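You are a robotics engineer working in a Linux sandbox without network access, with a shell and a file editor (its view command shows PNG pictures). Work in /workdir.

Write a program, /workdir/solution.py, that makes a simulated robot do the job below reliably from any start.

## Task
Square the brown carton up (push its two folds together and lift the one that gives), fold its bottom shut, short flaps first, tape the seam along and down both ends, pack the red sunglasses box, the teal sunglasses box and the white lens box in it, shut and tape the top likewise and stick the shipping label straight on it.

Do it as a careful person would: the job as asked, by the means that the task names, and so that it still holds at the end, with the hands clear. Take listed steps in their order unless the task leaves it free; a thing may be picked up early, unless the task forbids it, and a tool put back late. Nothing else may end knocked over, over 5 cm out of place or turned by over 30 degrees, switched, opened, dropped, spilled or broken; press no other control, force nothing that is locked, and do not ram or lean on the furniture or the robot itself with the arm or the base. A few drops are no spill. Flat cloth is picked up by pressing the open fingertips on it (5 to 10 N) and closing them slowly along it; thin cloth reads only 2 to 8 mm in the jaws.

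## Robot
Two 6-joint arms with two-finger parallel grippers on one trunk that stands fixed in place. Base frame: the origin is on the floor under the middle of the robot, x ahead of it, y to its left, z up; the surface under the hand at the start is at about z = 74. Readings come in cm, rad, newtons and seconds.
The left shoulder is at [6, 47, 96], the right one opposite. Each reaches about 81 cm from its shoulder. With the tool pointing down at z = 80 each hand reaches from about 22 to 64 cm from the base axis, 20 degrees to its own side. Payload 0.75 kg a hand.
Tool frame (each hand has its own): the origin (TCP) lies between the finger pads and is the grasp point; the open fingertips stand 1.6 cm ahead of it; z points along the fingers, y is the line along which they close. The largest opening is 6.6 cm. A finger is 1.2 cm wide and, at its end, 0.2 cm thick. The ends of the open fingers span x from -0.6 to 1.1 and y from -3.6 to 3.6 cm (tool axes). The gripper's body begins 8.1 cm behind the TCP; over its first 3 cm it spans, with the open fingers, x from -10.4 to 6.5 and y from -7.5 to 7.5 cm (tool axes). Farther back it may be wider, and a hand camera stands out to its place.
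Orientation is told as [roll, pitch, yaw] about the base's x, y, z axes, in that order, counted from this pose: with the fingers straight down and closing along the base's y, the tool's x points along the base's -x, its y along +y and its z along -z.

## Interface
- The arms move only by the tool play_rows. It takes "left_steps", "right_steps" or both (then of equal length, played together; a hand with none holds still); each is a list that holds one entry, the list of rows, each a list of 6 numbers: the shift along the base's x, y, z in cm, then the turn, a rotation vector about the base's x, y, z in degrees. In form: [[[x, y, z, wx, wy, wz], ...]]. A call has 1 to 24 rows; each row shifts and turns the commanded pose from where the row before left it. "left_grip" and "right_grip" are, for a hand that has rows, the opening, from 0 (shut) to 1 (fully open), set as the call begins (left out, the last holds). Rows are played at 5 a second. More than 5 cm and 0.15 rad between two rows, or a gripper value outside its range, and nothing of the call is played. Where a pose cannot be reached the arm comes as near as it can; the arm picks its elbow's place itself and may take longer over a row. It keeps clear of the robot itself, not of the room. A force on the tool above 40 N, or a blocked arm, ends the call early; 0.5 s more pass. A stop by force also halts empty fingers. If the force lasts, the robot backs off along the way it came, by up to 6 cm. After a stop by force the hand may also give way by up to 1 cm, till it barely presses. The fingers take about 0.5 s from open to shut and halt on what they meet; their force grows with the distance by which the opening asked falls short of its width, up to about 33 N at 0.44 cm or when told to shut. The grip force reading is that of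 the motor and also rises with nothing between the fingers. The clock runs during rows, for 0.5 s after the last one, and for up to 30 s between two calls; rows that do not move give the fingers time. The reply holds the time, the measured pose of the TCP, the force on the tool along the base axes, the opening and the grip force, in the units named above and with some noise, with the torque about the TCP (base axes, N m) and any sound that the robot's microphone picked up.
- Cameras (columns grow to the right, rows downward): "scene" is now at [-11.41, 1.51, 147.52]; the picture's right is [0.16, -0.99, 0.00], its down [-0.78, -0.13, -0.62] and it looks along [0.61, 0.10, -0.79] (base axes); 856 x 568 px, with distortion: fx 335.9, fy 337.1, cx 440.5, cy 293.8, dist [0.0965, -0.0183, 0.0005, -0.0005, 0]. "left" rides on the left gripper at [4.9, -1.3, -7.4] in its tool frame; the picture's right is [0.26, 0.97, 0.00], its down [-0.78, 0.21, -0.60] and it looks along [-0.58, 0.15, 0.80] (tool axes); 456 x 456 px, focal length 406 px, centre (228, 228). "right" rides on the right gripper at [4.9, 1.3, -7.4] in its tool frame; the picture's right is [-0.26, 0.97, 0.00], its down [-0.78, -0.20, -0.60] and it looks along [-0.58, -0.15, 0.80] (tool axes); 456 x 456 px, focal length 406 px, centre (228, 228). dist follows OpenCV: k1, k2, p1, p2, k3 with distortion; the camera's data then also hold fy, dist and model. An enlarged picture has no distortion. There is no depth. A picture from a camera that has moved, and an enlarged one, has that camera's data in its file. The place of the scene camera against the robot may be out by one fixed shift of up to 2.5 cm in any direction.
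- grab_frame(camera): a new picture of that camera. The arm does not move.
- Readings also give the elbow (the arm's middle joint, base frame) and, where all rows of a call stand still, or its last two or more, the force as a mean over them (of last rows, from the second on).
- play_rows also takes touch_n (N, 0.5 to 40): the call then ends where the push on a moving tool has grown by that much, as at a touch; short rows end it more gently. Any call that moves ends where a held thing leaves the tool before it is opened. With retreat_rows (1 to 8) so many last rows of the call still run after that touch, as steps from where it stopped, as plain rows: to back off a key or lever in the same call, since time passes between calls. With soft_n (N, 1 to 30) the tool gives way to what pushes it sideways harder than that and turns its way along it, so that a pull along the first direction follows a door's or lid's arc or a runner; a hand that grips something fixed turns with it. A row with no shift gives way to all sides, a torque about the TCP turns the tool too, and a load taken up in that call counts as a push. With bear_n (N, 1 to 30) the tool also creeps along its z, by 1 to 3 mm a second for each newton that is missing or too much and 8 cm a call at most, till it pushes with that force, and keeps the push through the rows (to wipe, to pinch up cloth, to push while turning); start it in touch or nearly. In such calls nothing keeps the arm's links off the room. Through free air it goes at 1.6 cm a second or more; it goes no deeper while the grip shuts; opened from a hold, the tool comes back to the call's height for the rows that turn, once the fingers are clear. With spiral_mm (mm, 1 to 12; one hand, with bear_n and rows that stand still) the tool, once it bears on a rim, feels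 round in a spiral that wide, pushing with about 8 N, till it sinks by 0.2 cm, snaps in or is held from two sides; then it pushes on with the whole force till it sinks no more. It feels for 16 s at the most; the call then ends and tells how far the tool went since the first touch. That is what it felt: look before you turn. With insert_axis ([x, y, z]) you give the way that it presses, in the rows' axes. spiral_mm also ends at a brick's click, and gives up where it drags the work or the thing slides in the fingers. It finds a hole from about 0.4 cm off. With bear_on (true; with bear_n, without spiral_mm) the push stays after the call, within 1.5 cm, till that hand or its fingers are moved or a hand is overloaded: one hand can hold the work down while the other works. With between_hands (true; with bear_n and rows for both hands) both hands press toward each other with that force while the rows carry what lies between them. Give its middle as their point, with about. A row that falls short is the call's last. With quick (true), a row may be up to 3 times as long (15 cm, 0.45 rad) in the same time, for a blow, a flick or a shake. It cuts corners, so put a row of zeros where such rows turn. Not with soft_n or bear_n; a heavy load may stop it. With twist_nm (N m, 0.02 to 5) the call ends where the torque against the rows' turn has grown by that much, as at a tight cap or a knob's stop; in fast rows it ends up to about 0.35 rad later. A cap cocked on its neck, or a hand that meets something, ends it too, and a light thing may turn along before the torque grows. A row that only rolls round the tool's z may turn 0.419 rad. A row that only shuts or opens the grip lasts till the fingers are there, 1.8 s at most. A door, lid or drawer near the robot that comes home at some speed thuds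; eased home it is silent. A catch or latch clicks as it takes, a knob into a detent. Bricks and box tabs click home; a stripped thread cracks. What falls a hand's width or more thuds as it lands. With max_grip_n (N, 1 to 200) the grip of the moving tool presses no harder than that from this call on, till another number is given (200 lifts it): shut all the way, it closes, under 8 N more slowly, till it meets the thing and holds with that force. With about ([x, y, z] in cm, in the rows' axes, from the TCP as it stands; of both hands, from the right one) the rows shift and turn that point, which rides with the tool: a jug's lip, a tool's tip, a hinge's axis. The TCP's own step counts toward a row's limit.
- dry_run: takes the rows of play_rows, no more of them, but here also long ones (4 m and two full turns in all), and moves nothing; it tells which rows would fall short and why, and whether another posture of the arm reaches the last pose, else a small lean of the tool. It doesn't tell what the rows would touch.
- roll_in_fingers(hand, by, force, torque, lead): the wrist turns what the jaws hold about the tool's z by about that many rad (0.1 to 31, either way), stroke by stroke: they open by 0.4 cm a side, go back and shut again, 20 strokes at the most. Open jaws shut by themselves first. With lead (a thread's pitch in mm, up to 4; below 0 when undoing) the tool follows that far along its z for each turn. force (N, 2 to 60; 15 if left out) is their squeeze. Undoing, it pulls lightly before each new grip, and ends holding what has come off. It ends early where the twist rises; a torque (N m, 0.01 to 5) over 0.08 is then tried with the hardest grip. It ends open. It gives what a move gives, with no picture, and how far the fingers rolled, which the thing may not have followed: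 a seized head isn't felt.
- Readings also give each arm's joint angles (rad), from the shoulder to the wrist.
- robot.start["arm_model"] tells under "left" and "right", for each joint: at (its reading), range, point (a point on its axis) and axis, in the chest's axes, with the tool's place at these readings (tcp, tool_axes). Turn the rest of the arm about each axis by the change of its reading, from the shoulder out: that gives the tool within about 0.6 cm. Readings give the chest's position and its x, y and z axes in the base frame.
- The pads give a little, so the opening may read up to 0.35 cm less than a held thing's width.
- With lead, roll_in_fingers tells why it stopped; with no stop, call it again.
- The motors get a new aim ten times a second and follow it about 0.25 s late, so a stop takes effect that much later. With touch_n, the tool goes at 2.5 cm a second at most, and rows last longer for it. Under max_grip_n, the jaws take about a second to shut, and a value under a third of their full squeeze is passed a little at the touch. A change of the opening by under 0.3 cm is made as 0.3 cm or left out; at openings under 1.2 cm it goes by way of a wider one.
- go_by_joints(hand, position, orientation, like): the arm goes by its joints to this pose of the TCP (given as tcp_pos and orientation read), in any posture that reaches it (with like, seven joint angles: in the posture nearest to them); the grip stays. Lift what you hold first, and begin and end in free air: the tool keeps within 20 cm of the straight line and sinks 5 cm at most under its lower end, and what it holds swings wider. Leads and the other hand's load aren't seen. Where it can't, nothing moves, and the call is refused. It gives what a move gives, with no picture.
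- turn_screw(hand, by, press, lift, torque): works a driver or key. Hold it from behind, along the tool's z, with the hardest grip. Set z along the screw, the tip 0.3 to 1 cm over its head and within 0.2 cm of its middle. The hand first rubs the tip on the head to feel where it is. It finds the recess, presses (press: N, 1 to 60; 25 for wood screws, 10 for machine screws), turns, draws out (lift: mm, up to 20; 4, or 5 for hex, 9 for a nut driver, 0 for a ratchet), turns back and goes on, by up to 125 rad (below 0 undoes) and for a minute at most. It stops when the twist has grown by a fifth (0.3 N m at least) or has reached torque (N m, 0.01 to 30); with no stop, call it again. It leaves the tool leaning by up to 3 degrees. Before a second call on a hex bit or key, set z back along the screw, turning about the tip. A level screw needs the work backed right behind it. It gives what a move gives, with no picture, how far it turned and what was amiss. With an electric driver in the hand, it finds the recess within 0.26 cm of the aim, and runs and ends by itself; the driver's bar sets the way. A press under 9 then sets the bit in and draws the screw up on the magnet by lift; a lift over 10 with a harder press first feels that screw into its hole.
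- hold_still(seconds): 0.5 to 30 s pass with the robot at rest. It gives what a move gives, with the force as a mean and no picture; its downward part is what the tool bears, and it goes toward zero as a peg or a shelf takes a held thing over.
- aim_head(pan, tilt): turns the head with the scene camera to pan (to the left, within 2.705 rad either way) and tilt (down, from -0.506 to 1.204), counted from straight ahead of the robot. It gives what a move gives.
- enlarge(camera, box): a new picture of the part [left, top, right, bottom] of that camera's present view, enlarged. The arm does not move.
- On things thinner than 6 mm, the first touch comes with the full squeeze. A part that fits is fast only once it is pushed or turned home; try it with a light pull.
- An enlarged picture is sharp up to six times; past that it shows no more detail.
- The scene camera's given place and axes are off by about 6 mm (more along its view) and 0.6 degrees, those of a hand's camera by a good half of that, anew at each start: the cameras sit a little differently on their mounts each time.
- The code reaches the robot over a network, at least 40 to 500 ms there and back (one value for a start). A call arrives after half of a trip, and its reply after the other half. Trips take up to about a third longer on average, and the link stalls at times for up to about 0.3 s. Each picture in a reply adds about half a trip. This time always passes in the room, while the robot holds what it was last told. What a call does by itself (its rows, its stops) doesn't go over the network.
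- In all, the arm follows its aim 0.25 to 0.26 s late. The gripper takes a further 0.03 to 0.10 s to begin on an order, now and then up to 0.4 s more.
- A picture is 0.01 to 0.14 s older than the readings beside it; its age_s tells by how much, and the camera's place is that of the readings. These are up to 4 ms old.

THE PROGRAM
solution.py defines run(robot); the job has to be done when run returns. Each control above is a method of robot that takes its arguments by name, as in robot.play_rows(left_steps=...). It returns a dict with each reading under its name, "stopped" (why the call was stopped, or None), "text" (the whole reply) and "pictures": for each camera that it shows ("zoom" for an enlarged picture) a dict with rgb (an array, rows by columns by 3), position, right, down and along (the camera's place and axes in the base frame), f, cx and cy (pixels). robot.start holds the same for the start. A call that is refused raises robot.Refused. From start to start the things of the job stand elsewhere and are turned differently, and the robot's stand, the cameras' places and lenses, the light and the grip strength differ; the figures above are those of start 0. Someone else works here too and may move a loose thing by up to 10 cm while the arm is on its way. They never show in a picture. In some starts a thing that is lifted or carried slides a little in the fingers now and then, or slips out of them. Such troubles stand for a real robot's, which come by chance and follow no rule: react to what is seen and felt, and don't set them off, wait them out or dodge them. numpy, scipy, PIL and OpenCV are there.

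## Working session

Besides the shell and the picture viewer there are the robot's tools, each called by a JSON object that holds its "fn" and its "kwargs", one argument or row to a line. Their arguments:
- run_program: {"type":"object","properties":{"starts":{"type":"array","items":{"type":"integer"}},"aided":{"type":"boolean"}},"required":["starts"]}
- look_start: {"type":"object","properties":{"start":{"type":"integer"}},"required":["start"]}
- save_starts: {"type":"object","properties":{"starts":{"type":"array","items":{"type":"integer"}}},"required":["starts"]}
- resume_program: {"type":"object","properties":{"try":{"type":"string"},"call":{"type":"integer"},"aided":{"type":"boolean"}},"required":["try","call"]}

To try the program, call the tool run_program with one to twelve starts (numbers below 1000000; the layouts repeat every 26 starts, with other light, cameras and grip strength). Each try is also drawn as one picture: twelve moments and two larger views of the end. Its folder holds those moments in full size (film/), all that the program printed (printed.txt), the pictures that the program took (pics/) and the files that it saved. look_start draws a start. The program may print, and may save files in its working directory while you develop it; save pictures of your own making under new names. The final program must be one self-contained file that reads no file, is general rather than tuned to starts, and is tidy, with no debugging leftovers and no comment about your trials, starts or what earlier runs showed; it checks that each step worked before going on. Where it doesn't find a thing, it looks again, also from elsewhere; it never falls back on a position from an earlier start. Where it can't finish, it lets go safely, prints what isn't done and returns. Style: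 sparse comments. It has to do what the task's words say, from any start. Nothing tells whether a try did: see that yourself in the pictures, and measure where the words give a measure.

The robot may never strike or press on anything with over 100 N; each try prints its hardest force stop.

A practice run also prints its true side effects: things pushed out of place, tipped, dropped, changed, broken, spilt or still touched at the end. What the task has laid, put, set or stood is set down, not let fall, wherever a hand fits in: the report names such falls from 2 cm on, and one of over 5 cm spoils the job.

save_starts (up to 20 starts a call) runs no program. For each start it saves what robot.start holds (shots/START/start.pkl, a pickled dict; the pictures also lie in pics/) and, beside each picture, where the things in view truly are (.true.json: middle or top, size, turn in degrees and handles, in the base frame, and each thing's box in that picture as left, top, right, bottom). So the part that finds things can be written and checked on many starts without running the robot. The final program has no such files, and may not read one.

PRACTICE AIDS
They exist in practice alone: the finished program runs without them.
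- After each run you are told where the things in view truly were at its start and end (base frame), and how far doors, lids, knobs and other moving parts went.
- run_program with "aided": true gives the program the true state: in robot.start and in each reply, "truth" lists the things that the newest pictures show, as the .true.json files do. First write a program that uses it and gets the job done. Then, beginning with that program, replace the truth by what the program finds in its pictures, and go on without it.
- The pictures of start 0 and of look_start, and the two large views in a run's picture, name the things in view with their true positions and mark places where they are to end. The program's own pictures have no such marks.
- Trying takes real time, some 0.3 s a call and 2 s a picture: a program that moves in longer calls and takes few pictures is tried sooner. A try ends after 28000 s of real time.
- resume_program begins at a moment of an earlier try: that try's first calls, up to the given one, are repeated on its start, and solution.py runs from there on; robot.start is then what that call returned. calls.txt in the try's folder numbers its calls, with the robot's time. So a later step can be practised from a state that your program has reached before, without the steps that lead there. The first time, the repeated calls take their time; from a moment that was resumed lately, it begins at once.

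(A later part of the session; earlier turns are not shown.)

```bash
cd /workdir && wc -l src/*.py dev/*.py
```

```text
   483 src/10_core.py
   252 src/20_things.py
   272 src/30_sight.py
   340 src/40_eye.py
   733 src/50_job.py
   298 src/60_tape.py
    99 src/70_label.py
   301 src/80_run.py
   139 src/base.py
    15 dev/d1.py
    29 dev/d2.py
    34 dev/drop.py
    23 dev/gun.py
    41 dev/lab.py
    17 dev/lab2.py
    44 dev/lab3.py
     1 dev/last2.py
   108 dev/log.py
     5 dev/main.py
    20 dev/slide.py
    13 dev/t1.py
    28 dev/t10.py
     7 dev/t11.py
    18 dev/t12.py
    22 dev/t13.py
     5 dev/t14.py
    17 dev/t2.py
     8 dev/t3.py
    32 dev/t4.py
    22 dev/t5.py
     9 dev/t6.py
    24 dev/t7.py
     8 dev/t8.py
    17 dev/t9.py
   234 dev/truth.py
    38 dev/x.py
     7 dev/y.py
  3763 total
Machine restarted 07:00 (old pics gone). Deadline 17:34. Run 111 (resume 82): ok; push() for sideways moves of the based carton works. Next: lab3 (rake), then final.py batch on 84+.
Run 112 lab: rake works on side rest. Run 113 = dev on 84..95
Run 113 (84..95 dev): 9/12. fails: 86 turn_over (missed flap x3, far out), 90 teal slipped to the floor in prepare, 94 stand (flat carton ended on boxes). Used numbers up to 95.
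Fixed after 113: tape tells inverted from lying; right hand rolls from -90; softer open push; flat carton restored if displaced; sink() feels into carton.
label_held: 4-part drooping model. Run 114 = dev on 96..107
```

```bash
cd /workdir && cat src/40_eye.py
```

```text
def blobs(mask, least):
    """The pixels (column, row) of each patch, the largest first."""
    count, labels, stats, _ = cv2.connectedComponentsWithStats(mask.astype(np.uint8))
    order = sorted(range(1, count), key=lambda i: -stats[i, 4])
    return [np.argwhere(labels == i)[:, ::-1] for i in order[:6] if stats[i, 4] >= least]


def opened(mask, pixels):
    return cv2.morphologyEx(mask.astype(np.uint8), cv2.MORPH_OPEN, np.ones((int(pixels) | 1,) * 2, np.uint8)) > 0


def filled(pixels):
    """The middle of a patch's hull."""
    m = cv2.moments(cv2.convexHull(pixels.astype(np.int32)))
    return vec(m["m10"], m["m01"]) / max(m["m00"], 1)


class Eye:
    def __init__(self, rig):
        self.rig, self.correction, self.frame = rig, np.zeros(6), None
        self.sightings, self.touches = [], []

    # ------------------------------------------------------------ pictures

    def scene(self):
        self.frame = self.rig.robot.grab_frame(camera="scene")["pictures"]["scene"]
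        return View(self.frame, self.correction)

    def zoom(self, p, radius, scale=0.5):
        whole = View(self.frame, self.correction)
        half = np.minimum(radius * whole.pixels_per_cm(p) * vec(1.4, 1), whole.size / 2)
        middle = np.clip(whole.project(p), half, whole.size - half)
        box = [int(c) for c in np.r_[middle - half, middle + half]]
        return View(self.rig.robot.enlarge(camera="scene", box=box)["pictures"]["zoom"], self.correction, scale)

    def closer(self, view, p, radius):
        return self.zoom(p, radius) if view.whole else view

    def hand(self, side, scale=0.7):
        picture = self.rig.robot.grab_frame(camera=side)["pictures"][side]
        (p, R), (q, S) = self.rig.reading(side), self.rig.pose(side)
        at = vec(*picture["position"])
        return View(picture, np.r_[q + S @ R.T @ (at - p) - at, rotvec(S @ R.T)], scale)

    def arms(self, view):
        balls = np.vstack([self.rig.balls(side, tips=True) for side in SIDES])
        if view.origin[0] > 0:
            return ndimage.binary_dilation(view.colour("black") > 0.7, iterations=3)
        near = ndimage.binary_dilation(view.cover(balls + [0, 0, 0, 1.5]) & (view.colour("black") > 0.5), iterations=3)
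        return view.cover(balls - [0, 0, 0, 1]) | near

    # ------------------------------------------------------------ the scene camera's place

    def fingertips(self, side):
        """Notes where the foremost corner of the shut fingertips is seen, if it stands out."""
        rig = self.rig
        p, R = rig.tip(side), rig.pose(side)[1]
        view = self.zoom(p - R[:, 2], 7)
        cm, at = view.pixels_per_cm(p), view.project(p)
        way = unit(at - view.project(p - R[:, 2]))
        corner = vec(0.55 * np.sign((view.project(p + R[:, 0]) - at) @ way), 0, 1.6)
        for patch in blobs(opened(view.colour("black") > 0.5, 3), 4 * cm * cm):
            patch = patch[(np.abs((patch - at) @ (way[1], -way[0])) < 3.5 * cm) & ((patch - at) @ way > -5 * cm)]
            if len(patch) > cm * cm:
                along, across = patch @ way, patch @ (way[1], -way[0])
                end = patch[along > along.max() - 0.15 * cm].mean(0) + 0.14 * cm * way
                widths = [np.ptp(across[along > along.max() - d * cm]) / cm for d in (0.5, 1.5)]
                if widths[0] < 1.2 and 0.9 < widths[1] < 2.6 and norm(end - at) < 4.5 * cm:
                    self.sightings.append((side, rig.angles(side, rig.reading(side)), corner, end, view))
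                    return

    def calibrate(self, *touching):
        """Finds the joints' offsets and the scene camera's true place from the sightings, and from fingertips on the table.

        Sightings that disagree with the others are dropped."""
        self.touches += [(side, self.rig.angles(side, self.rig.reading(side))) for side in touching]

        def misses(x):
            found, offsets = [x / np.r_[[1.5] * 3, [0.4] * 3, [1.3] * 12]], dict(zip(SIDES, (x[6:12], x[12:])))
            for side, q, corner, pixel, view in self.sightings:
                p, R = reached(side, q + offsets[side])
                seen = view.project((p + R @ corner - view.origin - x[:3]) @ spin(x[3:6]) + view.origin)
                found.append((seen - pixel) / view.pixels_per_cm(p) / 0.15)
            for side, q in self.touches:
                p, R = reached(side, q + offsets[side])
                found.append([(p[2] + 1.6 * R[2, 2] - 0.55 * abs(R[2, 0]) - TABLE) / 0.2])
            return np.concatenate(found)

        while True:
            x = least_squares(misses, np.zeros(18), loss="soft_l1", f_scale=1.5).x
            errors = np.hypot(*misses(x)[18:18 + 2 * len(self.sightings)].reshape(-1, 2).T)
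            if errors.max(initial=0) < 4.5:
                break
            del self.sightings[int(np.argmax(errors))]
        self.correction, self.rig.offsets = x[:6], dict(zip(SIDES, (x[6:12], x[12:])))
        note("calibrated", x, len(self.sightings), np.median(np.abs(0.15 * misses(x)[18:])).round(2), 0.2 * misses(x)[-2:])

    # ------------------------------------------------------------ the table and what lies on it

    def table(self):
        """The table's near and left edge; the stand may hide the near one, so that is reckoned from the far one."""
        view = self.scene()
        xs, ys = np.arange(32, 106, 0.25), np.arange(-92, 58, 0.25)
        rows, columns, _ = view.index(np.stack(np.meshgrid(xs, ys, [TABLE], indexing="ij"), -1)[:, :, 0])
        log = np.log(blur(view.rgb, 0.7)[rows, columns] + 4)
        yellow = log[..., 1] - log[..., 2]

        def end(lines, places, least):
            step = np.median(np.clip(lines[:, :-4] - lines[:, 4:], -0.1, 0.1), axis=0) * (places[2:-2] > least)
            return places[2 + int(np.argmax(ndimage.gaussian_filter1d(step, 2)))]

        self.edge = end((yellow + 0.3 * log[..., 1])[xs < 84], ys, 22)
        self.near = end(yellow.T[(ys > self.edge - 26) & (ys < self.edge - 2)], xs, 80) - TABLE_DEPTH
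        return self.near, self.edge

    def leaflet(self):
        """The leaflet's middle along the table, and the width that covers it with room for doubt."""
        view, ys = self.scene(), np.arange(self.edge - 105, self.edge - 15, 0.5)
        face = np.array([[(self.near + 45 + 0.36 * z, y, TABLE + z) for z in range(2, 13)] for y in ys])
        pale = ndimage.uniform_filter1d((view.at(view.colour("pale"), face) > 0.5).mean(1), 84, mode="constant")
        return (ys[int(np.argmax(pale))], 48) if pale.max() > 0.3 else (self.edge - 60, 68)

    def spots(self, view, likeness, z, size, avoid=(), within=None):
        """The places over the table, at this height, where a patch of about this size stands out most."""
        xs, ys = np.arange(self.near - 8, self.near + 48, 0.5), np.arange(self.edge - 124, self.edge + 4, 0.5)
        places = np.stack(np.meshgrid(xs, ys, [z], indexing="ij"), -1)[:, :, 0]
        seen = view.at(likeness, places).astype(np.float32)
        for box in avoid:
            seen *= distance(places, box) > 0
        if within:
            seen *= distance(places, within) < 0
        peaks = blur(seen, 0.7 * size) - 0.7 * blur(seen, 2.2 * size)
        tops = np.argwhere((peaks == ndimage.maximum_filter(peaks, int(2 * size))) & (peaks > max(0.08, 0.4 * peaks.max())))
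        return [places[i, j] for i, j in sorted(tops, key=lambda t: -peaks[tuple(t)])[:8]]

    def sheet(self, view, p, yaw):
        view = self.closer(view, p, 11)
        match = Match(view, p, "white", 0.25, self.arms(view) & (view.origin[0] < 0))
        q, score, share = match.search(lambda q: box_panels(q, LABEL, p[2]), (p[0], p[1], yaw), (1.5, 1.5, 25), 1200)
        label = Item(q, q[2], LABEL)
        label.centre[2] = p[2]
        note("sheet", q, score, share)
        return label if share > 0.55 and score > 20 else None

    def label_held(self, yaw):
        """Of a label that droops from the left hand: how far it is shifted along and across, and turned, from the usual hold."""
        p = self.rig.tip("left")

        def shape(q):
            x, y = headings(yaw + q[:, 2]), headings(yaw + q[:, 2] + 90)
            halves = np.stack([cos(t) * x - sin(t) * EZ for t in (part * q[:, 3:] - 8 for part in (0, 0.65, 0.93, 1))], 1) * LABEL[0] / 8
            middles = (p + (q[:, :1] - LABEL_BITE) * x + q[:, 1:2] * y)[:, None] + 2 * halves.cumsum(1) - halves
            across = np.broadcast_to(LABEL[1] / 2 * y[:, None], halves.shape)
            return np.stack([middles, halves, across], 2), np.array([(i == 0, i == 3, 1, 1, 1) for i in range(4)], float)

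        view = self.zoom(p + 4 * heading(yaw), 13)
        q, score, share = Match(view, p, "white", 0.25, self.arms(view)).search(shape, (0, 0, 0, 23), (0.8, 0.8, 25, 3), 1500)
        note("in hand", q, score, share)
        return q[:3] if share > 0.55 and score > 16 else None

    def label_on_feeder(self, view):
        dark, front = blur(view.colour("black"), 1), np.array([(-3.5, y, -z) for y in (-2, 0, 2) for z in (4, 5, 6)])
        spots = [p for p in self.spots(view, view.colour("white"), LABEL_HEIGHT, 8) if view.at(dark, p + front).mean() > 0.25]
        return next(filter(None, (self.sheet(view, p, 0) for p in spots)), None)

    def label_on(self, K):
        view = self.scene()
        spots = self.spots(view, view.colour("white"), K.top[2], 8, within=block(K.top, K.axes, (26, 19, 2)))
        return self.sheet(view, spots[0], K.yaw) if spots else None

    @staticmethod
    def hub_error(view, gun):
        """How far the red hub of a gun that lies on its side is seen from where it should be. Part of its rim is enough."""
        hub = gun.at(*GUN_PARTS[1][0])
        least, errors = 8 * view.pixels_per_cm(hub) ** 2, []
        red = blobs(opened(view.colour("red") > 0.5, 3), least)
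        for ring in blobs(view.colour("orange") > 0.5, least) if not gun.roll else ():
            hull = cv2.convexHull(ring.astype(np.int32))
            for patch in (p for p in red if cv2.pointPolygonTest(hull, tuple(filled(p)), False) > 0):
                rim = view.on_plane(cv2.convexHull(patch.astype(np.int32))[:, 0], TABLE + GUN[2])[:, :2]
                middle = least_squares(lambda c: np.hypot(*(rim - c).T) - GUN_HUB, rim.mean(0), loss="soft_l1", f_scale=0.1).x
                errors.append(level(middle - hub[:2], 0))
        return min(errors, key=norm, default=np.zeros(3))

    def behind(self, view, K):
        """What the arms and the standing carton hide."""
        mask = self.arms(view).astype(np.uint8)
        for m, u, v in self.shape(K)(self.row(K)[None])[0][0] if K.corner > 14 else ():
            cv2.fillConvexPoly(mask, view.project(np.array([m + u + v, m + u - v, m - u - v, m - u + v])).astype(np.int32), 1)
        return mask > 0

    @staticmethod
    def fit_gun(match, p, rest):
        gun = resting_gun(p, 0, *rest)

        def shape(q):
            turns = Rotation.from_euler("z", q[:, 2:], degrees=True).as_matrix()
            return np.c_[q[:, :2], np.full(len(q), gun.centre[2])] - 3.8 * turns[:, :, 0], turns @ gun.axes

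        q, score, share = match.search(shape, (p[0], p[1], 0), (4.5, 4.5, 110), 4000)
        return score, share, resting_gun(shape(q[None])[0][0], wrap(q[2]), *rest)

    def gun(self, view, K, matches, seeds):
        """The best fit of the tape gun, however it lies, after its score. The matches keep what the views have shown."""
        best = 0, None
        for p in self.spots(view, view.colour("orange") * ~self.behind(view, K), TABLE + 4, 9)[:3] + seeds:
            close = self.closer(view, p, 28)
            match = SkinMatch(close, p, self.behind(close, K), [m for m in matches if norm(m.view.origin - close.origin) > 1])
            fits = [self.fit_gun(match, p, rest) for rest in GUN_RESTS]
            score, share, gun = max(fits, key=lambda f: f[0])
            note("gun", gun.centre, round(gun.yaw, 1), gun.roll, gun.rise, [(round(f[0]), round(f[1], 2)) for f in fits])
            error = self.hub_error(close, gun)
            gun.centre += error * (norm(error) < 1.5)
            if min(score, 140 * share) > best[0]:
                best, matches[:] = (min(score, 140 * share), gun), match.earlier + [match]
            if best[0] > GUN_SURE:
                break
        return best

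    def gun_held(self, hold):
        """How the gun sits in the right hand."""
        p, R = self.rig.pose("right")

        def shape(holds):
            middles, axes = gun_in_hand(holds)
            return p + middles @ R.T, R @ axes

        middle, axes = shape(hold)
        view = self.zoom(middle + axes @ (7, -1, 0), 14)
        match = GunMatch(view, middle, "red", 2, np.zeros(view.rgb.shape[:2], bool))
        seen, _, share = match.search(shape, hold, (0.8, 0.5, 5, 6))
        note("held", seen, share)
        return seen if share > 0.58 and np.abs(seen[2:]).max() < 25 else hold

    @staticmethod
    def fit_box(match, name, guess, spread, size):
        q, score, share = match.search(lambda q: box_panels(q, size, TABLE, name != "white"), guess, spread, 600)
        return score * (1.06 if tuple(size) == BOXES[name] else 1), share, Item(q, q[2], size)

    def boxes(self, view, names, avoid, K):
        """The boxes on the table, on whichever face they lie."""
        found = {}
        before = self.shape(K)(self.row(K)[None])[0][0] if K.corner > 14 else ()
        match = Match(view, vec(45, 10, TABLE), "red", 0.4, self.arms(view), before)
        for name in names:
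            x, y, z = BOXES[name]
            likeness = view.colour(name)
            match.colour = 0.4 * (2 * likeness - 1)
            places = self.spots(view, likeness, TABLE + 3.5, (x + y) / 2.5, avoid)
            fits = [self.fit_box(match, name, (p[0], p[1], 0), (x / 10, x / 10, 60), BOXES[name]) for p in places]
            for _, _, item in sorted(fits, key=lambda f: -f[0])[:2]:
                close = self.closer(view, item.centre, x / 2 + 5)
                fine = Match(close, item.centre, name, 0.4, self.arms(close), before)
                sizes = [(x, y, z), (x, z, y)] + [(y, z, x), (z, y, x)] * (x < 10)
                fits = [self.fit_box(fine, name, (*item.centre[:2], item.yaw), (0.6, 0.6, 8), size) for size in sizes]
                score, share, item = max(fits, key=lambda f: f[0])
                note("box", name, item.centre, [(round(f[0]), round(f[1], 2)) for f in fits])
                if share > (0.68 if name == "white" or item.size[2] > 6 else 0.5) and score > 1.5 * x and item.centre[0] < self.near + 43:
                    found[name] = item
                    break
        return found

    def inside(self, view, K):
        """The boxes that are to be seen in the open carton. The glare on the long ones is not taken for the white one."""
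        grid = K.middle + np.array(list(product(np.arange(-11, 11.1, 0.5), np.arange(-7.5, 7.6, 0.5), [-0.8]))) @ K.axes.T
        grain = view.pixels_per_cm(K.middle) * 0.6
        seen = {name: view.at(opened(view.colour(colour) > 0.5, grain), grid) for name, colour in zip(BOXES, ("red", "teal", "pale"))}
        along = (grid - K.middle) @ K.a * -np.sign(K.a[1])
        seen["white"] &= along > 1.5 + percentile(along, seen["red"] | seen["teal"], 98)
        note("inside", {name: 0.25 * cells.sum() for name, cells in seen.items()})
        return {name for name, cells in seen.items() if 0.25 * cells.sum() > 5}

    # ------------------------------------------------------------ the carton

    @staticmethod
    def shape(K):
        return lambda q: carton_panels(q, None if K.lies else K.middle[2], K.based, K.sealed)

    @staticmethod
    def row(K):
        return vec(*(K.foot if K.lies else K.middle)[:2], K.yaw, K.corner, *K.flaps.values())

    def fit_carton(self, match, K, far=1.0):
        fixed, free = K.sealed or K.lies and not K.based, not K.based and min(K.flaps.values()) < 60
        spread = (4 * far, 4 * far, 12 * far, (9 + 9 * K.lies) * far * free) + (12 * (not fixed),) * 4
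        q, score, share = match.search(self.shape(K), self.row(K), spread, int(2500 * far))
        if K.lies:
            seen, share = Carton.lying(q, wrap(q[2]), max(q[3], 2), K.based), share / np.interp(q[3], [6, 14], [0.62, 1])
        else:
            seen = Carton(level(q, K.middle[2]), heading(q[2]), EZ, q[3], dict(zip(FLAPS, q[4:])))
        return score, share, seen

    def carton(self, K, others=()):
        """The carton near where it is expected; else anywhere, and also as it may be after a mishap if that fits much better."""
        view = self.zoom(K.middle, 27)
        _, share, seen = self.fit_carton(Match(view, K.middle, "brown", 0.08, self.arms(view)), K)
        note("carton", round(share, 2))
        if share < 0.6 or norm(seen.middle - K.middle) > 8:
            view = self.zoom(vec(42, -10, TABLE + 6), 38, 0.7)
            match = Match(view, K.middle, "brown", 0.08, self.arms(view))
            fits = [self.fit_carton(match, other, 2.5) for other in (seen, *others)]
            note("wide", [(round(f[0]), round(f[1], 2)) for f in fits])
            _, share, seen = max(fits, key=lambda f: f[0] * (1.25 if f is fits[0] else 1))
        if share < 0.4:
            raise Trouble("the carton isn't to be seen")
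        return seen

    def moved(self, shape, row, p, radius, colour, weight, least=1.3, farthest=99):
        """The new row of a shape that is clearly seen somewhere else than where it was, else None."""
        view, fixed = self.zoom(p, radius), [0] * (len(row) - 3)
        match = Match(view, p, colour, weight, self.arms(view))
        q, score, _ = match.search(shape, row, [4, 4, 10] + fixed, 1500)
        here = match.search(shape, row, [0.2, 0.2, 0.5] + fixed, 30)[1]
        note("moved?", colour, (q - row)[:3], round(score), round(here))
        clear = score > max(here, 0) + 0.3 * least * radius and norm((q - row)[:2]) < farthest
        return tuple(q) if clear and norm((q - row)[:3] / (1, 1, 4)) > least else None

    def carton_moved(self, K, least=1.3):
        return self.moved(self.shape(K), self.row(K), K.middle, 27, "brown", 0.08, least)

    def box_moved(self, name, item):
        return self.moved(lambda q: box_panels(q, item.size, TABLE, name != "white"), vec(*item.centre[:2], item.yaw), item.centre, 16, name, 0.4, farthest=12)

    @staticmethod
    def tape_on_top(view, points, across):
        orange = view.colour("orange")
        return np.mean([view.at(orange, np.array(points) + d * across) for d in np.linspace(-1.2, 1.2, 5)], axis=0) > 0.4

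    def taped_over(self, K):
        return self.tape_on_top(self.zoom(K.top, 20), [K.top + x * K.a for x in range(-11, 12, 2)], K.axes[:, 1]).sum() > 6

    @staticmethod
    def tape_on_wall(view, points, across):
        """Whether each of the points is yellower than the card beside it, which may be in deep shade."""
        log = np.log(blur(view.rgb, 0.7) + 4)
        on, beside = (np.mean([view.at(log[..., 1] - log[..., 2], np.array(points) + d * across) for d in ds], axis=0)
                      for ds in ((-1, 0, 1), (-5.5, -4.5, 4.5, 5.5)))
        return on - beside > 0.15
```

```bash
cd /workdir && cat src/70_label.py src/80_run.py
```

```text
    # ------------------------------------------------------------ the label

    def label_place(self):
        """On one of the long top flaps, along the seam."""
        K = self.carton
        goal = Item(K.top, K.yaw + 180 * (cos(K.yaw - SEAM) > 0), LABEL)
        goal.centre = K.top - 3.8 * goal.axes[:, 1]
        return goal

    def pressing(self, goal, others=None):
        options = []
        for lean, aside, q in product((10, 20, 30, 40), range(-30, 31, 15), (1, -1)):
            R = tool(-cos(lean) * EZ - sin(lean) * goal.axes[:, 0] + sin(aside) * goal.axes[:, 1], q * goal.axes[:, 1])
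            options.append((abs(lean - 20) / 60 + abs(aside) / 20, [tip(goal.at(x, 0, z), R) for x, z in ((4, 7), (2.5, 0), (-4.5, 0))]))
        return self.plan("right", options, self.around("carton"), 4.0, others)

    def take_label(self):
        """Pinches the label's free end and draws it off the feeder. A hand's camera tells its distance best, the scene camera its turn."""
        rig, goal = self.rig, self.label_place()
        near = self.eye.sheet(self.peek("left", self.label.centre, far=26), self.label.centre, self.label.yaw) or self.label
        label = Item(near.centre, self.label.yaw, LABEL)
        grip, way = level(label.at(LABEL_BITE - LABEL[0] / 2, 0, 0), LABEL_HEIGHT), label.axes[:, 0]
        options = []
        for aside, q, dip in product(range(-45, 46, 15), (1, -1), (18, 25)):
            hold = tool(heading(aside), q * EZ)
            path = [tip(grip - back * way + up * EZ, label.axes @ turn(EY, dip) @ hold) for back, up in ((5, 8), (4, 0), (0, 0), (4, 3), (8, 10))]
            laying = merit("left", [tip(goal.at(-4.4, 0, z), goal.axes @ turn(EY, 30) @ hold) for z in (14, 0)], self.around("carton"), 3.0)
            options += [(abs(aside) / 30 + dip / 50 - min(laying, 1), path, hold)] * int(laying > 0)
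        path, self.label_hold = self.plan("left", options, self.around(), 3.0)
        self.enter("left", path, 3.5)
        rig.move({"left": path[1]}, speed=6)
        rig.settle("left", path[1][0])
        rig.nudge("left", 4 * way, speed=4)
        rig.settle("left", path[2][0])
        rig.grip("left", 0, max_grip_n=200)
        self.eye.show("pinched", grip, 9)
        with suppress(Slipped):
            rig.move({"left": path[3]}, speed=3)
        rig.move({"left": path[4]}, speed=3)

    def label_in_hand(self):
        """Shows the label to the scene camera; one that has slipped still hangs on a finger by its glue.
        Gives the hand's turn and the fingertips' place on it."""
        rig, view, options = self.rig, self.eye.scene(), []
        rig.grip("left", 0, max_grip_n=200)
        rig.load["left"] = LABEL_BALLS
        for x, y, yaw in product((38, 43), (8, 15, 22), range(-95, 0, 15)):
            pose = tip(vec(x, y, 93), turn(EZ, yaw) @ turn(EY, -8) @ self.label_hold)
            turning = min(np.abs(q - rig.joints("left")).max() for q in postures("left", *pose)[0])
            behind = view.on_plane(view.project(vec(x, y, 93) + 4 * heading(yaw)), LABEL_HEIGHT)
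            crowding = max(0, 2 - clearance(rig.balls("left", pose), self.around())) + max(0, 13 - norm(behind - self.label.centre)) / 4
            options.append((turning / 60 + crowding, [pose], yaw))
        path, yaw = self.plan("left", options, self.around())
        self.enter("left", path, 0)
        rig.wait(1)
        yaw = azimuth(rig.pose("left")[1] @ self.label_hold[0])
        seen = self.eye.label_held(yaw)
        if seen is None:
            rig.load["left"] = NO_LOAD
            return None
        along, across, twist = seen * (np.abs(seen) > (0.7, 0.7, 1.5))
        return turn(EZ, -twist) @ self.label_hold, vec(LABEL_BITE - along, -across, 0)

    def lay_label(self, hold, bite):
        """Lets the label's far end down first, and holds that while the finger comes off the glue."""
        self.keep_track()
        rig, goal, free = self.rig, self.label_place(), LABEL[0] - bite[0]
        way = goal.axes[:, 0]

        def held(droop):
            return tip(goal.at(5.6 - free * cos(droop), bite[1], free * sin(droop)), goal.axes @ turn(EY, 30) @ hold)

        press = self.pressing(goal, [arm_balls("left", *held(8), 3.0)] * 2 + [arm_balls("left", *REST["left"])])
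        self.approach({"left": [shifted(held(45), 6 * EZ), held(5)]}, None)
        rig.move({"left": shifted(held(45), 2.5 * EZ)}, speed=4)
        rig.settle("left", held(45)[0] + 2.5 * EZ)
        lag = level(rig.aim["left"][0] - held(45)[0], 0)
        rig.move({"left": [shifted(held(t), lag) for t in (45, 32, 20, 10)]}, speed=2.5)
        self.enter("right", press, 4.0)
        rig.move({"right": shifted(press[1], 2 * EZ)}, speed=5)
        rig.touch("right", -4 * EZ)
        rig.nudge("right", -1.6 * EZ, speed=3)
        self.eye.show("pressed", goal.centre, 10)
        rig.grip("left", 1.5)
        rig.load["left"] = NO_LOAD
        rig.nudge("left", -4.5 * way, speed=2)
        self.eye.show("left", goal.centre, 10)
        rig.nudge("left", -3 * way + 6 * EZ, speed=6)
        rig.nudge("right", 7 * EZ, speed=6)

    def rub_label(self, label):
        rig, press = self.rig, self.pressing(label)
        self.approach({"right": press}, 4.0)
        rig.move({"right": tip(label.at(4.5, 0, 2), press[1][1])}, speed=6)
        rig.touch("right", -4 * EZ)
        depth = rig.tip("right")[2] - label.centre[2] - 1.5
        rig.move({"right": [tip(label.at(x, 0, depth + z), press[1][1]) for x in np.linspace(4.5, -4.5, 5) for z in (3.5, 0, 0, 3.5)]}, speed=4)
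        rig.nudge("right", 5 * EZ)

    # ------------------------------------------------------------ the steps: each looks, does what is missing and tells when all is done

    def showings(self, side, view):
        """Varied poses in which the shut fingertips stand out against the table, in an order that is quick to go through."""
        dice, found = np.random.default_rng(len(self.eye.sightings)), []
        blocks = self.around() + [block((50, 0, TABLE), np.eye(3), (70, 200, 19))]
        dark = ndimage.maximum_filter(blur(view.colour("black"), 1), int(7 * view.pixels_per_cm(vec(40, 0, TABLE))))
        for _ in range(4000):
            p = dice.uniform((24, -60, 86), (50, 25, 102))
            ray, z = unit(p - view.origin), leaning(dice.uniform(-180, 180), dice.uniform(10, 90))[:, 2]
            behind = view.on_plane(view.project(p), TABLE)
            if abs(z @ ray) > cos(45) or view.at(dark, p) > 0.7 or behind[0] > self.near + 46 or not 4 < self.edge - behind[1] < 116:
                continue
            for pose in (tip(p, tool(z, k * np.cross(z, ray))) for k in (1, -1)):
                balls, q = arm_balls(side, *pose)[6:], postures(side, *pose)[0][0]
                d = balls[:, :3] - p
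                hiding = (d @ ray < 0) & (np.linalg.norm(np.cross(d, ray), axis=1) < balls[:, 3] + 2.5)
                if not hiding.any() and margin(side, [pose], q)[0] > 20 and merit(side, [pose], blocks, floor=1.5) > 1.5:
                    found.append((q[3], pose))
                    break
            if len(found) == 14:
                break
        return [pose for _, pose in sorted(found, key=lambda f: f[0])], blocks

    def calibrate(self):
        rig = self.rig
        rig.state = rig.robot.aim_head(pan=0.0, tilt=0.9)
        self.rest()
        self.near, self.edge = self.eye.table()
        view = self.eye.scene()
        for side in SIDES:
            poses, blocks = self.showings(side, view)
            for pose in poses:
                try:
                    rig.travel(side, [pose], blocks, 0)
                except NoWay:
                    continue
                self.eye.fingertips(side)
            self.rest(side)
        self.eye.calibrate()
        if min(sum(s[0] == side for s in self.eye.sightings) for side in SIDES) < 6:
            raise Trouble("the fingertips aren't to be seen")
        self.near, self.edge = self.eye.table()
        self.leaflet, self.packing_place = self.eye.leaflet(), next(self.packing_places())
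        return True

    def feel_table(self, side, about):
        """Touches a free place on the table, which tells how far along the camera's view the fingertips truly are."""
        rig, things, options = self.rig, self.around(), []
        for x, y in product(np.arange(max(self.near + 5, 26), 56, 3), np.arange(self.edge - 5, self.edge - 116, -3)):
            p = vec(x, y, TABLE)
            room = min(distance(p + EZ, b) for b in things)
            for roll in (0, 90, 180, 270) if room > 3.5 else ():
                R = leaning(azimuth(p - SHOULDER[side]), 10, roll)
                options.append((norm(level(p - about, 0)) / 15 + max(0, 6 - room) / 2, [tip(p + 10 * EZ, R), tip(p, R)]))
        path = self.plan(side, options, things)
        self.enter(side, path, 0)
        rig.move({side: shifted(path[1], 3.5 * EZ)}, speed=8)
        p = rig.touch(side, -6.5 * EZ)
        note("table", side, p)
        if p is not None and abs(p[2] - TABLE) < 3:
            self.eye.calibrate(side)
        rig.nudge(side, 8 * EZ)
        self.rest(side)

    def look(self):
        self.rest()
        mishaps = [Carton.lying(PLACE, -90, 90 if self.taped else 20, self.taped > 0), self.station(ON_BOTTOM if self.taped else ON_FLAPS)]
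        self.carton = self.eye.carton(self.carton or Carton.lying(PLACE, -90, 2), self.seen + mishaps[:1 + len(self.seen)])
        self.seen = [self.carton]
        return self.carton

    def off(self, goal):
        K = self.carton
        return norm(level(K.middle - goal.middle, 0)) + abs(wrap(K.yaw - goal.yaw, 180)) / 4

    def toward(self, goal, share):
        K = self.carton
        return Carton(K.middle + share * (goal.middle - K.middle), heading(K.yaw + share * wrap(goal.yaw - K.yaw, 180)))

    def move_tube(self, goal):
        self.done.append("square")
        first_of(self.square, [(self.toward(goal, share),) for share in (1, 0.88, 0.7, 0.4, 0)])

    def prepare(self):
        self.look()
        self.find_gun()
        self.find_label()
        self.find_boxes()
        if "feel" not in self.done:
            self.done.append("feel")
            self.feel_table("left", np.mean([self.items[name].centre for name in BOXES], axis=0))
            return self.feel_table("right", self.items["gun"].at(-10, 6, 0))
        elsewhere, goal = self.flat_spot()
        if self.make_room(goal):
            return False
        if not elsewhere or self.done.count("drag") > 3:
            self.flat_place = Item(self.carton.middle, self.carton.yaw, FLAT)
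            return True
        self.done.append("drag")
        self.shift_flat(goal)

    def stand(self):
        K = self.look()
        if K.up[2] > 0.5:
            return True
        if K.corner <= 7 and norm(level(K.middle - self.flat_place.centre, 0)) > 3.5:
            self.done.append("restore")
            self.shift_flat(self.flat_place) if self.done.count("restore") == 1 else self.prepare()
            return False
        if K.corner < 65:
            self.open_up()
            self.carton = K = self.eye.carton(self.carton)
        if K.corner >= 26 - 5 * min(3, self.done.count("open")):
            x = max(38, self.near + 13)
            self.stand_up([Carton(vec(x, y, ON_FLAPS), heading(yaw), corner=45) for y, yaw in ((-5, -62), (-7, -50), (-2, -76), (-5, -76))])

    def shut(self):
        K = self.look()
        goal, cramped, self.cramped = self.station(K.middle[2]), self.cramped, False
        short, long = ([K.flaps[kind, k] for k in (-1, 1)] for kind in ("short", "long"))
        if K.lies:
            self.turn_over() if self.taped else self.stand()
        elif max(short) < 20 and (abs(K.corner - 90) > 4 or self.off(goal) > 3.5 - 2 * cramped and self.done.count("square") < 4):
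            self.move_tube(goal)
        elif self.off(goal) > 7 - 5 * cramped:
            self.shift(goal)
        elif min(short) < 22:
            self.fold()
        elif min(short) < 66 and max(long) < 25 and self.done.count("tuck") < 2:
            self.tuck(134 if K.middle[2] == ON_FLAPS else 127)
        elif min(long) < 25 and "press" not in self.done:
            self.bend_long([k for k in (-1, 1) if K.flaps["long", k] < 25], max(long) < 25)
        elif self.done.count("press") < 1 + (min(long) < 42):
            self.press_long()
        else:
            return True

    def tape(self):
        K = self.look()
        stroke, cramped, self.cramped = Stroke(self.eye, K), self.cramped, False
        (top, ends), goal, strokes = self.tape_seen(stroke), self.station(K.middle[2]), self.done.count("stroke")
        if top.all() and (ends.all() or ends[:, :2].all() and strokes >= 3 or strokes >= 5):
            if not ends[:, :2].all():
                self.undone.append("tape down both ends")
            self.taped += 1
            return True
        if self.done[-1:] == ["stroke"] and top.sum() > 6:
            self.bare += ~ends.all(axis=1)
            self.done.append("check")
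        if K.sealed and top.sum() < 4:
            K.flaps = dict(zip(FLAPS, (86.0, 86.0, 55.0, 55.0)))
            return False
        cramped |= roomiest("right", stroke.path())[0] < 10 or postures("right", *stroke.path()[-2])[1] < 2.5
        if self.off(goal) > 2 and (cramped or K.middle[0] < self.near + (8.5 if K.based else 9.5)):
            return self.shift(goal)
        self.rest()
        self.find_gun()
        try:
            self.take_gun()
        except NoPlan:
            return self.fetch_gun()
        self.lay_tape(stroke)
        self.done.append("stroke")
        self.return_gun()

    def tidy(self):
        self.look()
        return not self.gun_astray() or self.fetch_gun()

    def turn_over(self):
        """Upside down the carton has much the same outline as lying or upright: the tape tells them apart."""
        K, P, W = self.look(), self.packing_place, self.station(ON_BOTTOM)
        inverted = Carton(level(K.middle + 5.2 * K.up, ON_FLAPS), K.a, EZ, K.corner, dict.fromkeys(FLAPS, 90.0))
        if self.eye.taped_over(inverted):
            K = self.eye.carton(inverted)
        elif not K.based:
            K = Carton(level(K.middle, ON_BOTTOM), K.a)
        self.carton, self.seen = K, [K]
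        if K.lies:
            goals = [Carton(P.middle + t * (W.middle - P.middle), heading(P.yaw + t * wrap(W.yaw - P.yaw, 180))) for t in (0, 0.3, 0.6, 1)]
            return first_of(self.stand_up, [(goals,), ([Carton(W.middle - t * vec(1, 2, 0), goals[-1].a) for t in (1, 2, 3)],)])
        if K.based:
            return True
        try:
            first_of(self.tip_over, [(vec(max(40, self.near + 11) + x, y, 0), yaw) for x, y, yaw in ((0, -15, -45), (0, -15, -54), (-2, -16, K.yaw))])
        except NoPlan:
            self.shift(self.station(ON_FLAPS))

    def fill(self):
        K = self.look()
        if set(BOXES) - set(self.items):
            self.packed |= self.eye.inside(self.peek("left", K.middle, far=28), K) - set(self.items)
            self.rest()
        missing = [name for name in BOXES if name not in self.packed]
        if not missing:
            return True
        if self.off(self.packing_place) > 3 and self.done[-2:] != ["square"] * 2:
            return self.move_tube(self.packing_place)
        try:
            self.find_boxes(missing)
        except Trouble:
            unseen = self.lowered - self.packed - set(self.items)
            if not unseen:
                raise
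            self.packed |= unseen
            return False
        self.done.append("pack")
        try:
            self.pack(missing[0], LANES[missing[0]])
        except NoPlan:
            try:
                self.park(missing[0], [self.work_zone()])
            except NoPlan:
                if not self.give_way(missing[0], missing):
                    raise
                self.move_tube(self.packing_place)

    def stick(self):
        K = self.look()
        label = self.eye.label_on(K)
        if label:
            self.rub_label(label)
            if abs(wrap(label.yaw - K.yaw, 90)) > 8:
                self.undone.append("stick the label on straight")
            return True
        held = self.label_hold is not None and self.label_in_hand()
        if not held:
            self.rest()
            self.find_label()
            try:
                self.take_label()
            except NoPlan:
                return self.shift(Carton(K.middle - 4 * EY, K.a))
            held = self.label_in_hand()
        if not held:
            raise Trouble("the label isn't in the hand")
        self.lay_label(*held)

    def let_go(self):
        """Puts back what the hands hold and takes them away."""
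        rig = self.rig
        for side in SIDES:
            with suppress(Trouble, rig.robot.Refused):
                if len(rig.load[side]) and 1 < rig.gap(side) < OPEN - 0.5:
                    rig.nudge(side, 8 * EZ, speed=5)
                    self.put_back(side)
            if rig.load[side] is not LABEL_BALLS:
                with suppress(Trouble):
                    rig.grip(side, max(3.0, min(OPEN, rig.gap(side) + 2)))
                rig.load[side] = NO_LOAD
        self.rest()

    def put_back(self, side):
        if self.source[side] is None:
            return self.return_gun()
        self.enter(side, [shifted(self.source[side], 7 * EZ), self.source[side]])
        self.set_down(side, self.source[side])
        self.rig.nudge(side, 8 * EZ)

    def persist(self, step, rounds):
        troubles, self.done = 0, []
        for _ in range(rounds):
            try:
                mark(self, step.__name__)
                if step():
                    return
            except (Trouble, self.rig.robot.Refused) as trouble:
                print("%s: %s" % (step.__name__, trouble))
                note("TROUBLE", self.rig.robot.n, trouble)
                troubles, self.cramped = troubles + 1, isinstance(trouble, NoWay)
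                with suppress(Trouble, self.rig.robot.Refused):
                    self.let_go()
                if troubles > 6:
                    raise
        raise Trouble("it doesn't come right")

    def steps(self):
        return [("find the hands in the camera's view", self.calibrate, 2), ("make room for the work", self.prepare, 16),
                ("square the carton up", self.stand, 12), ("fold the bottom shut", self.shut, 14),
                ("tape the bottom", self.tape, 14), ("put the tape gun back", self.tidy, 7),
                ("turn the carton over", self.turn_over, 10), ("pack the boxes", self.fill, 14),
                ("fold the top shut", self.shut, 14), ("tape the top", self.tape, 14), ("put the tape gun back", self.tidy, 7),
                ("stick the label on", self.stick, 6)]

    def work(self):
        """Does the steps in their order, and gives what isn't done. Only the gun's return can be left for later."""
        steps, failed = self.steps(), {}
        for i, (what, step, rounds) in enumerate(steps):
            try:
                self.persist(step, rounds)
                failed.pop(what, None)
            except (Trouble, self.rig.robot.Refused) as trouble:
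                failed[what] = "%s (%s)" % (what, trouble)
                if step != self.tidy:
                    failed.update({later: later for later, _, _ in steps[i + 1:]})
                    break
        with suppress(Trouble, self.rig.robot.Refused):
            self.let_go()
        return self.undone + list(failed.values())
```

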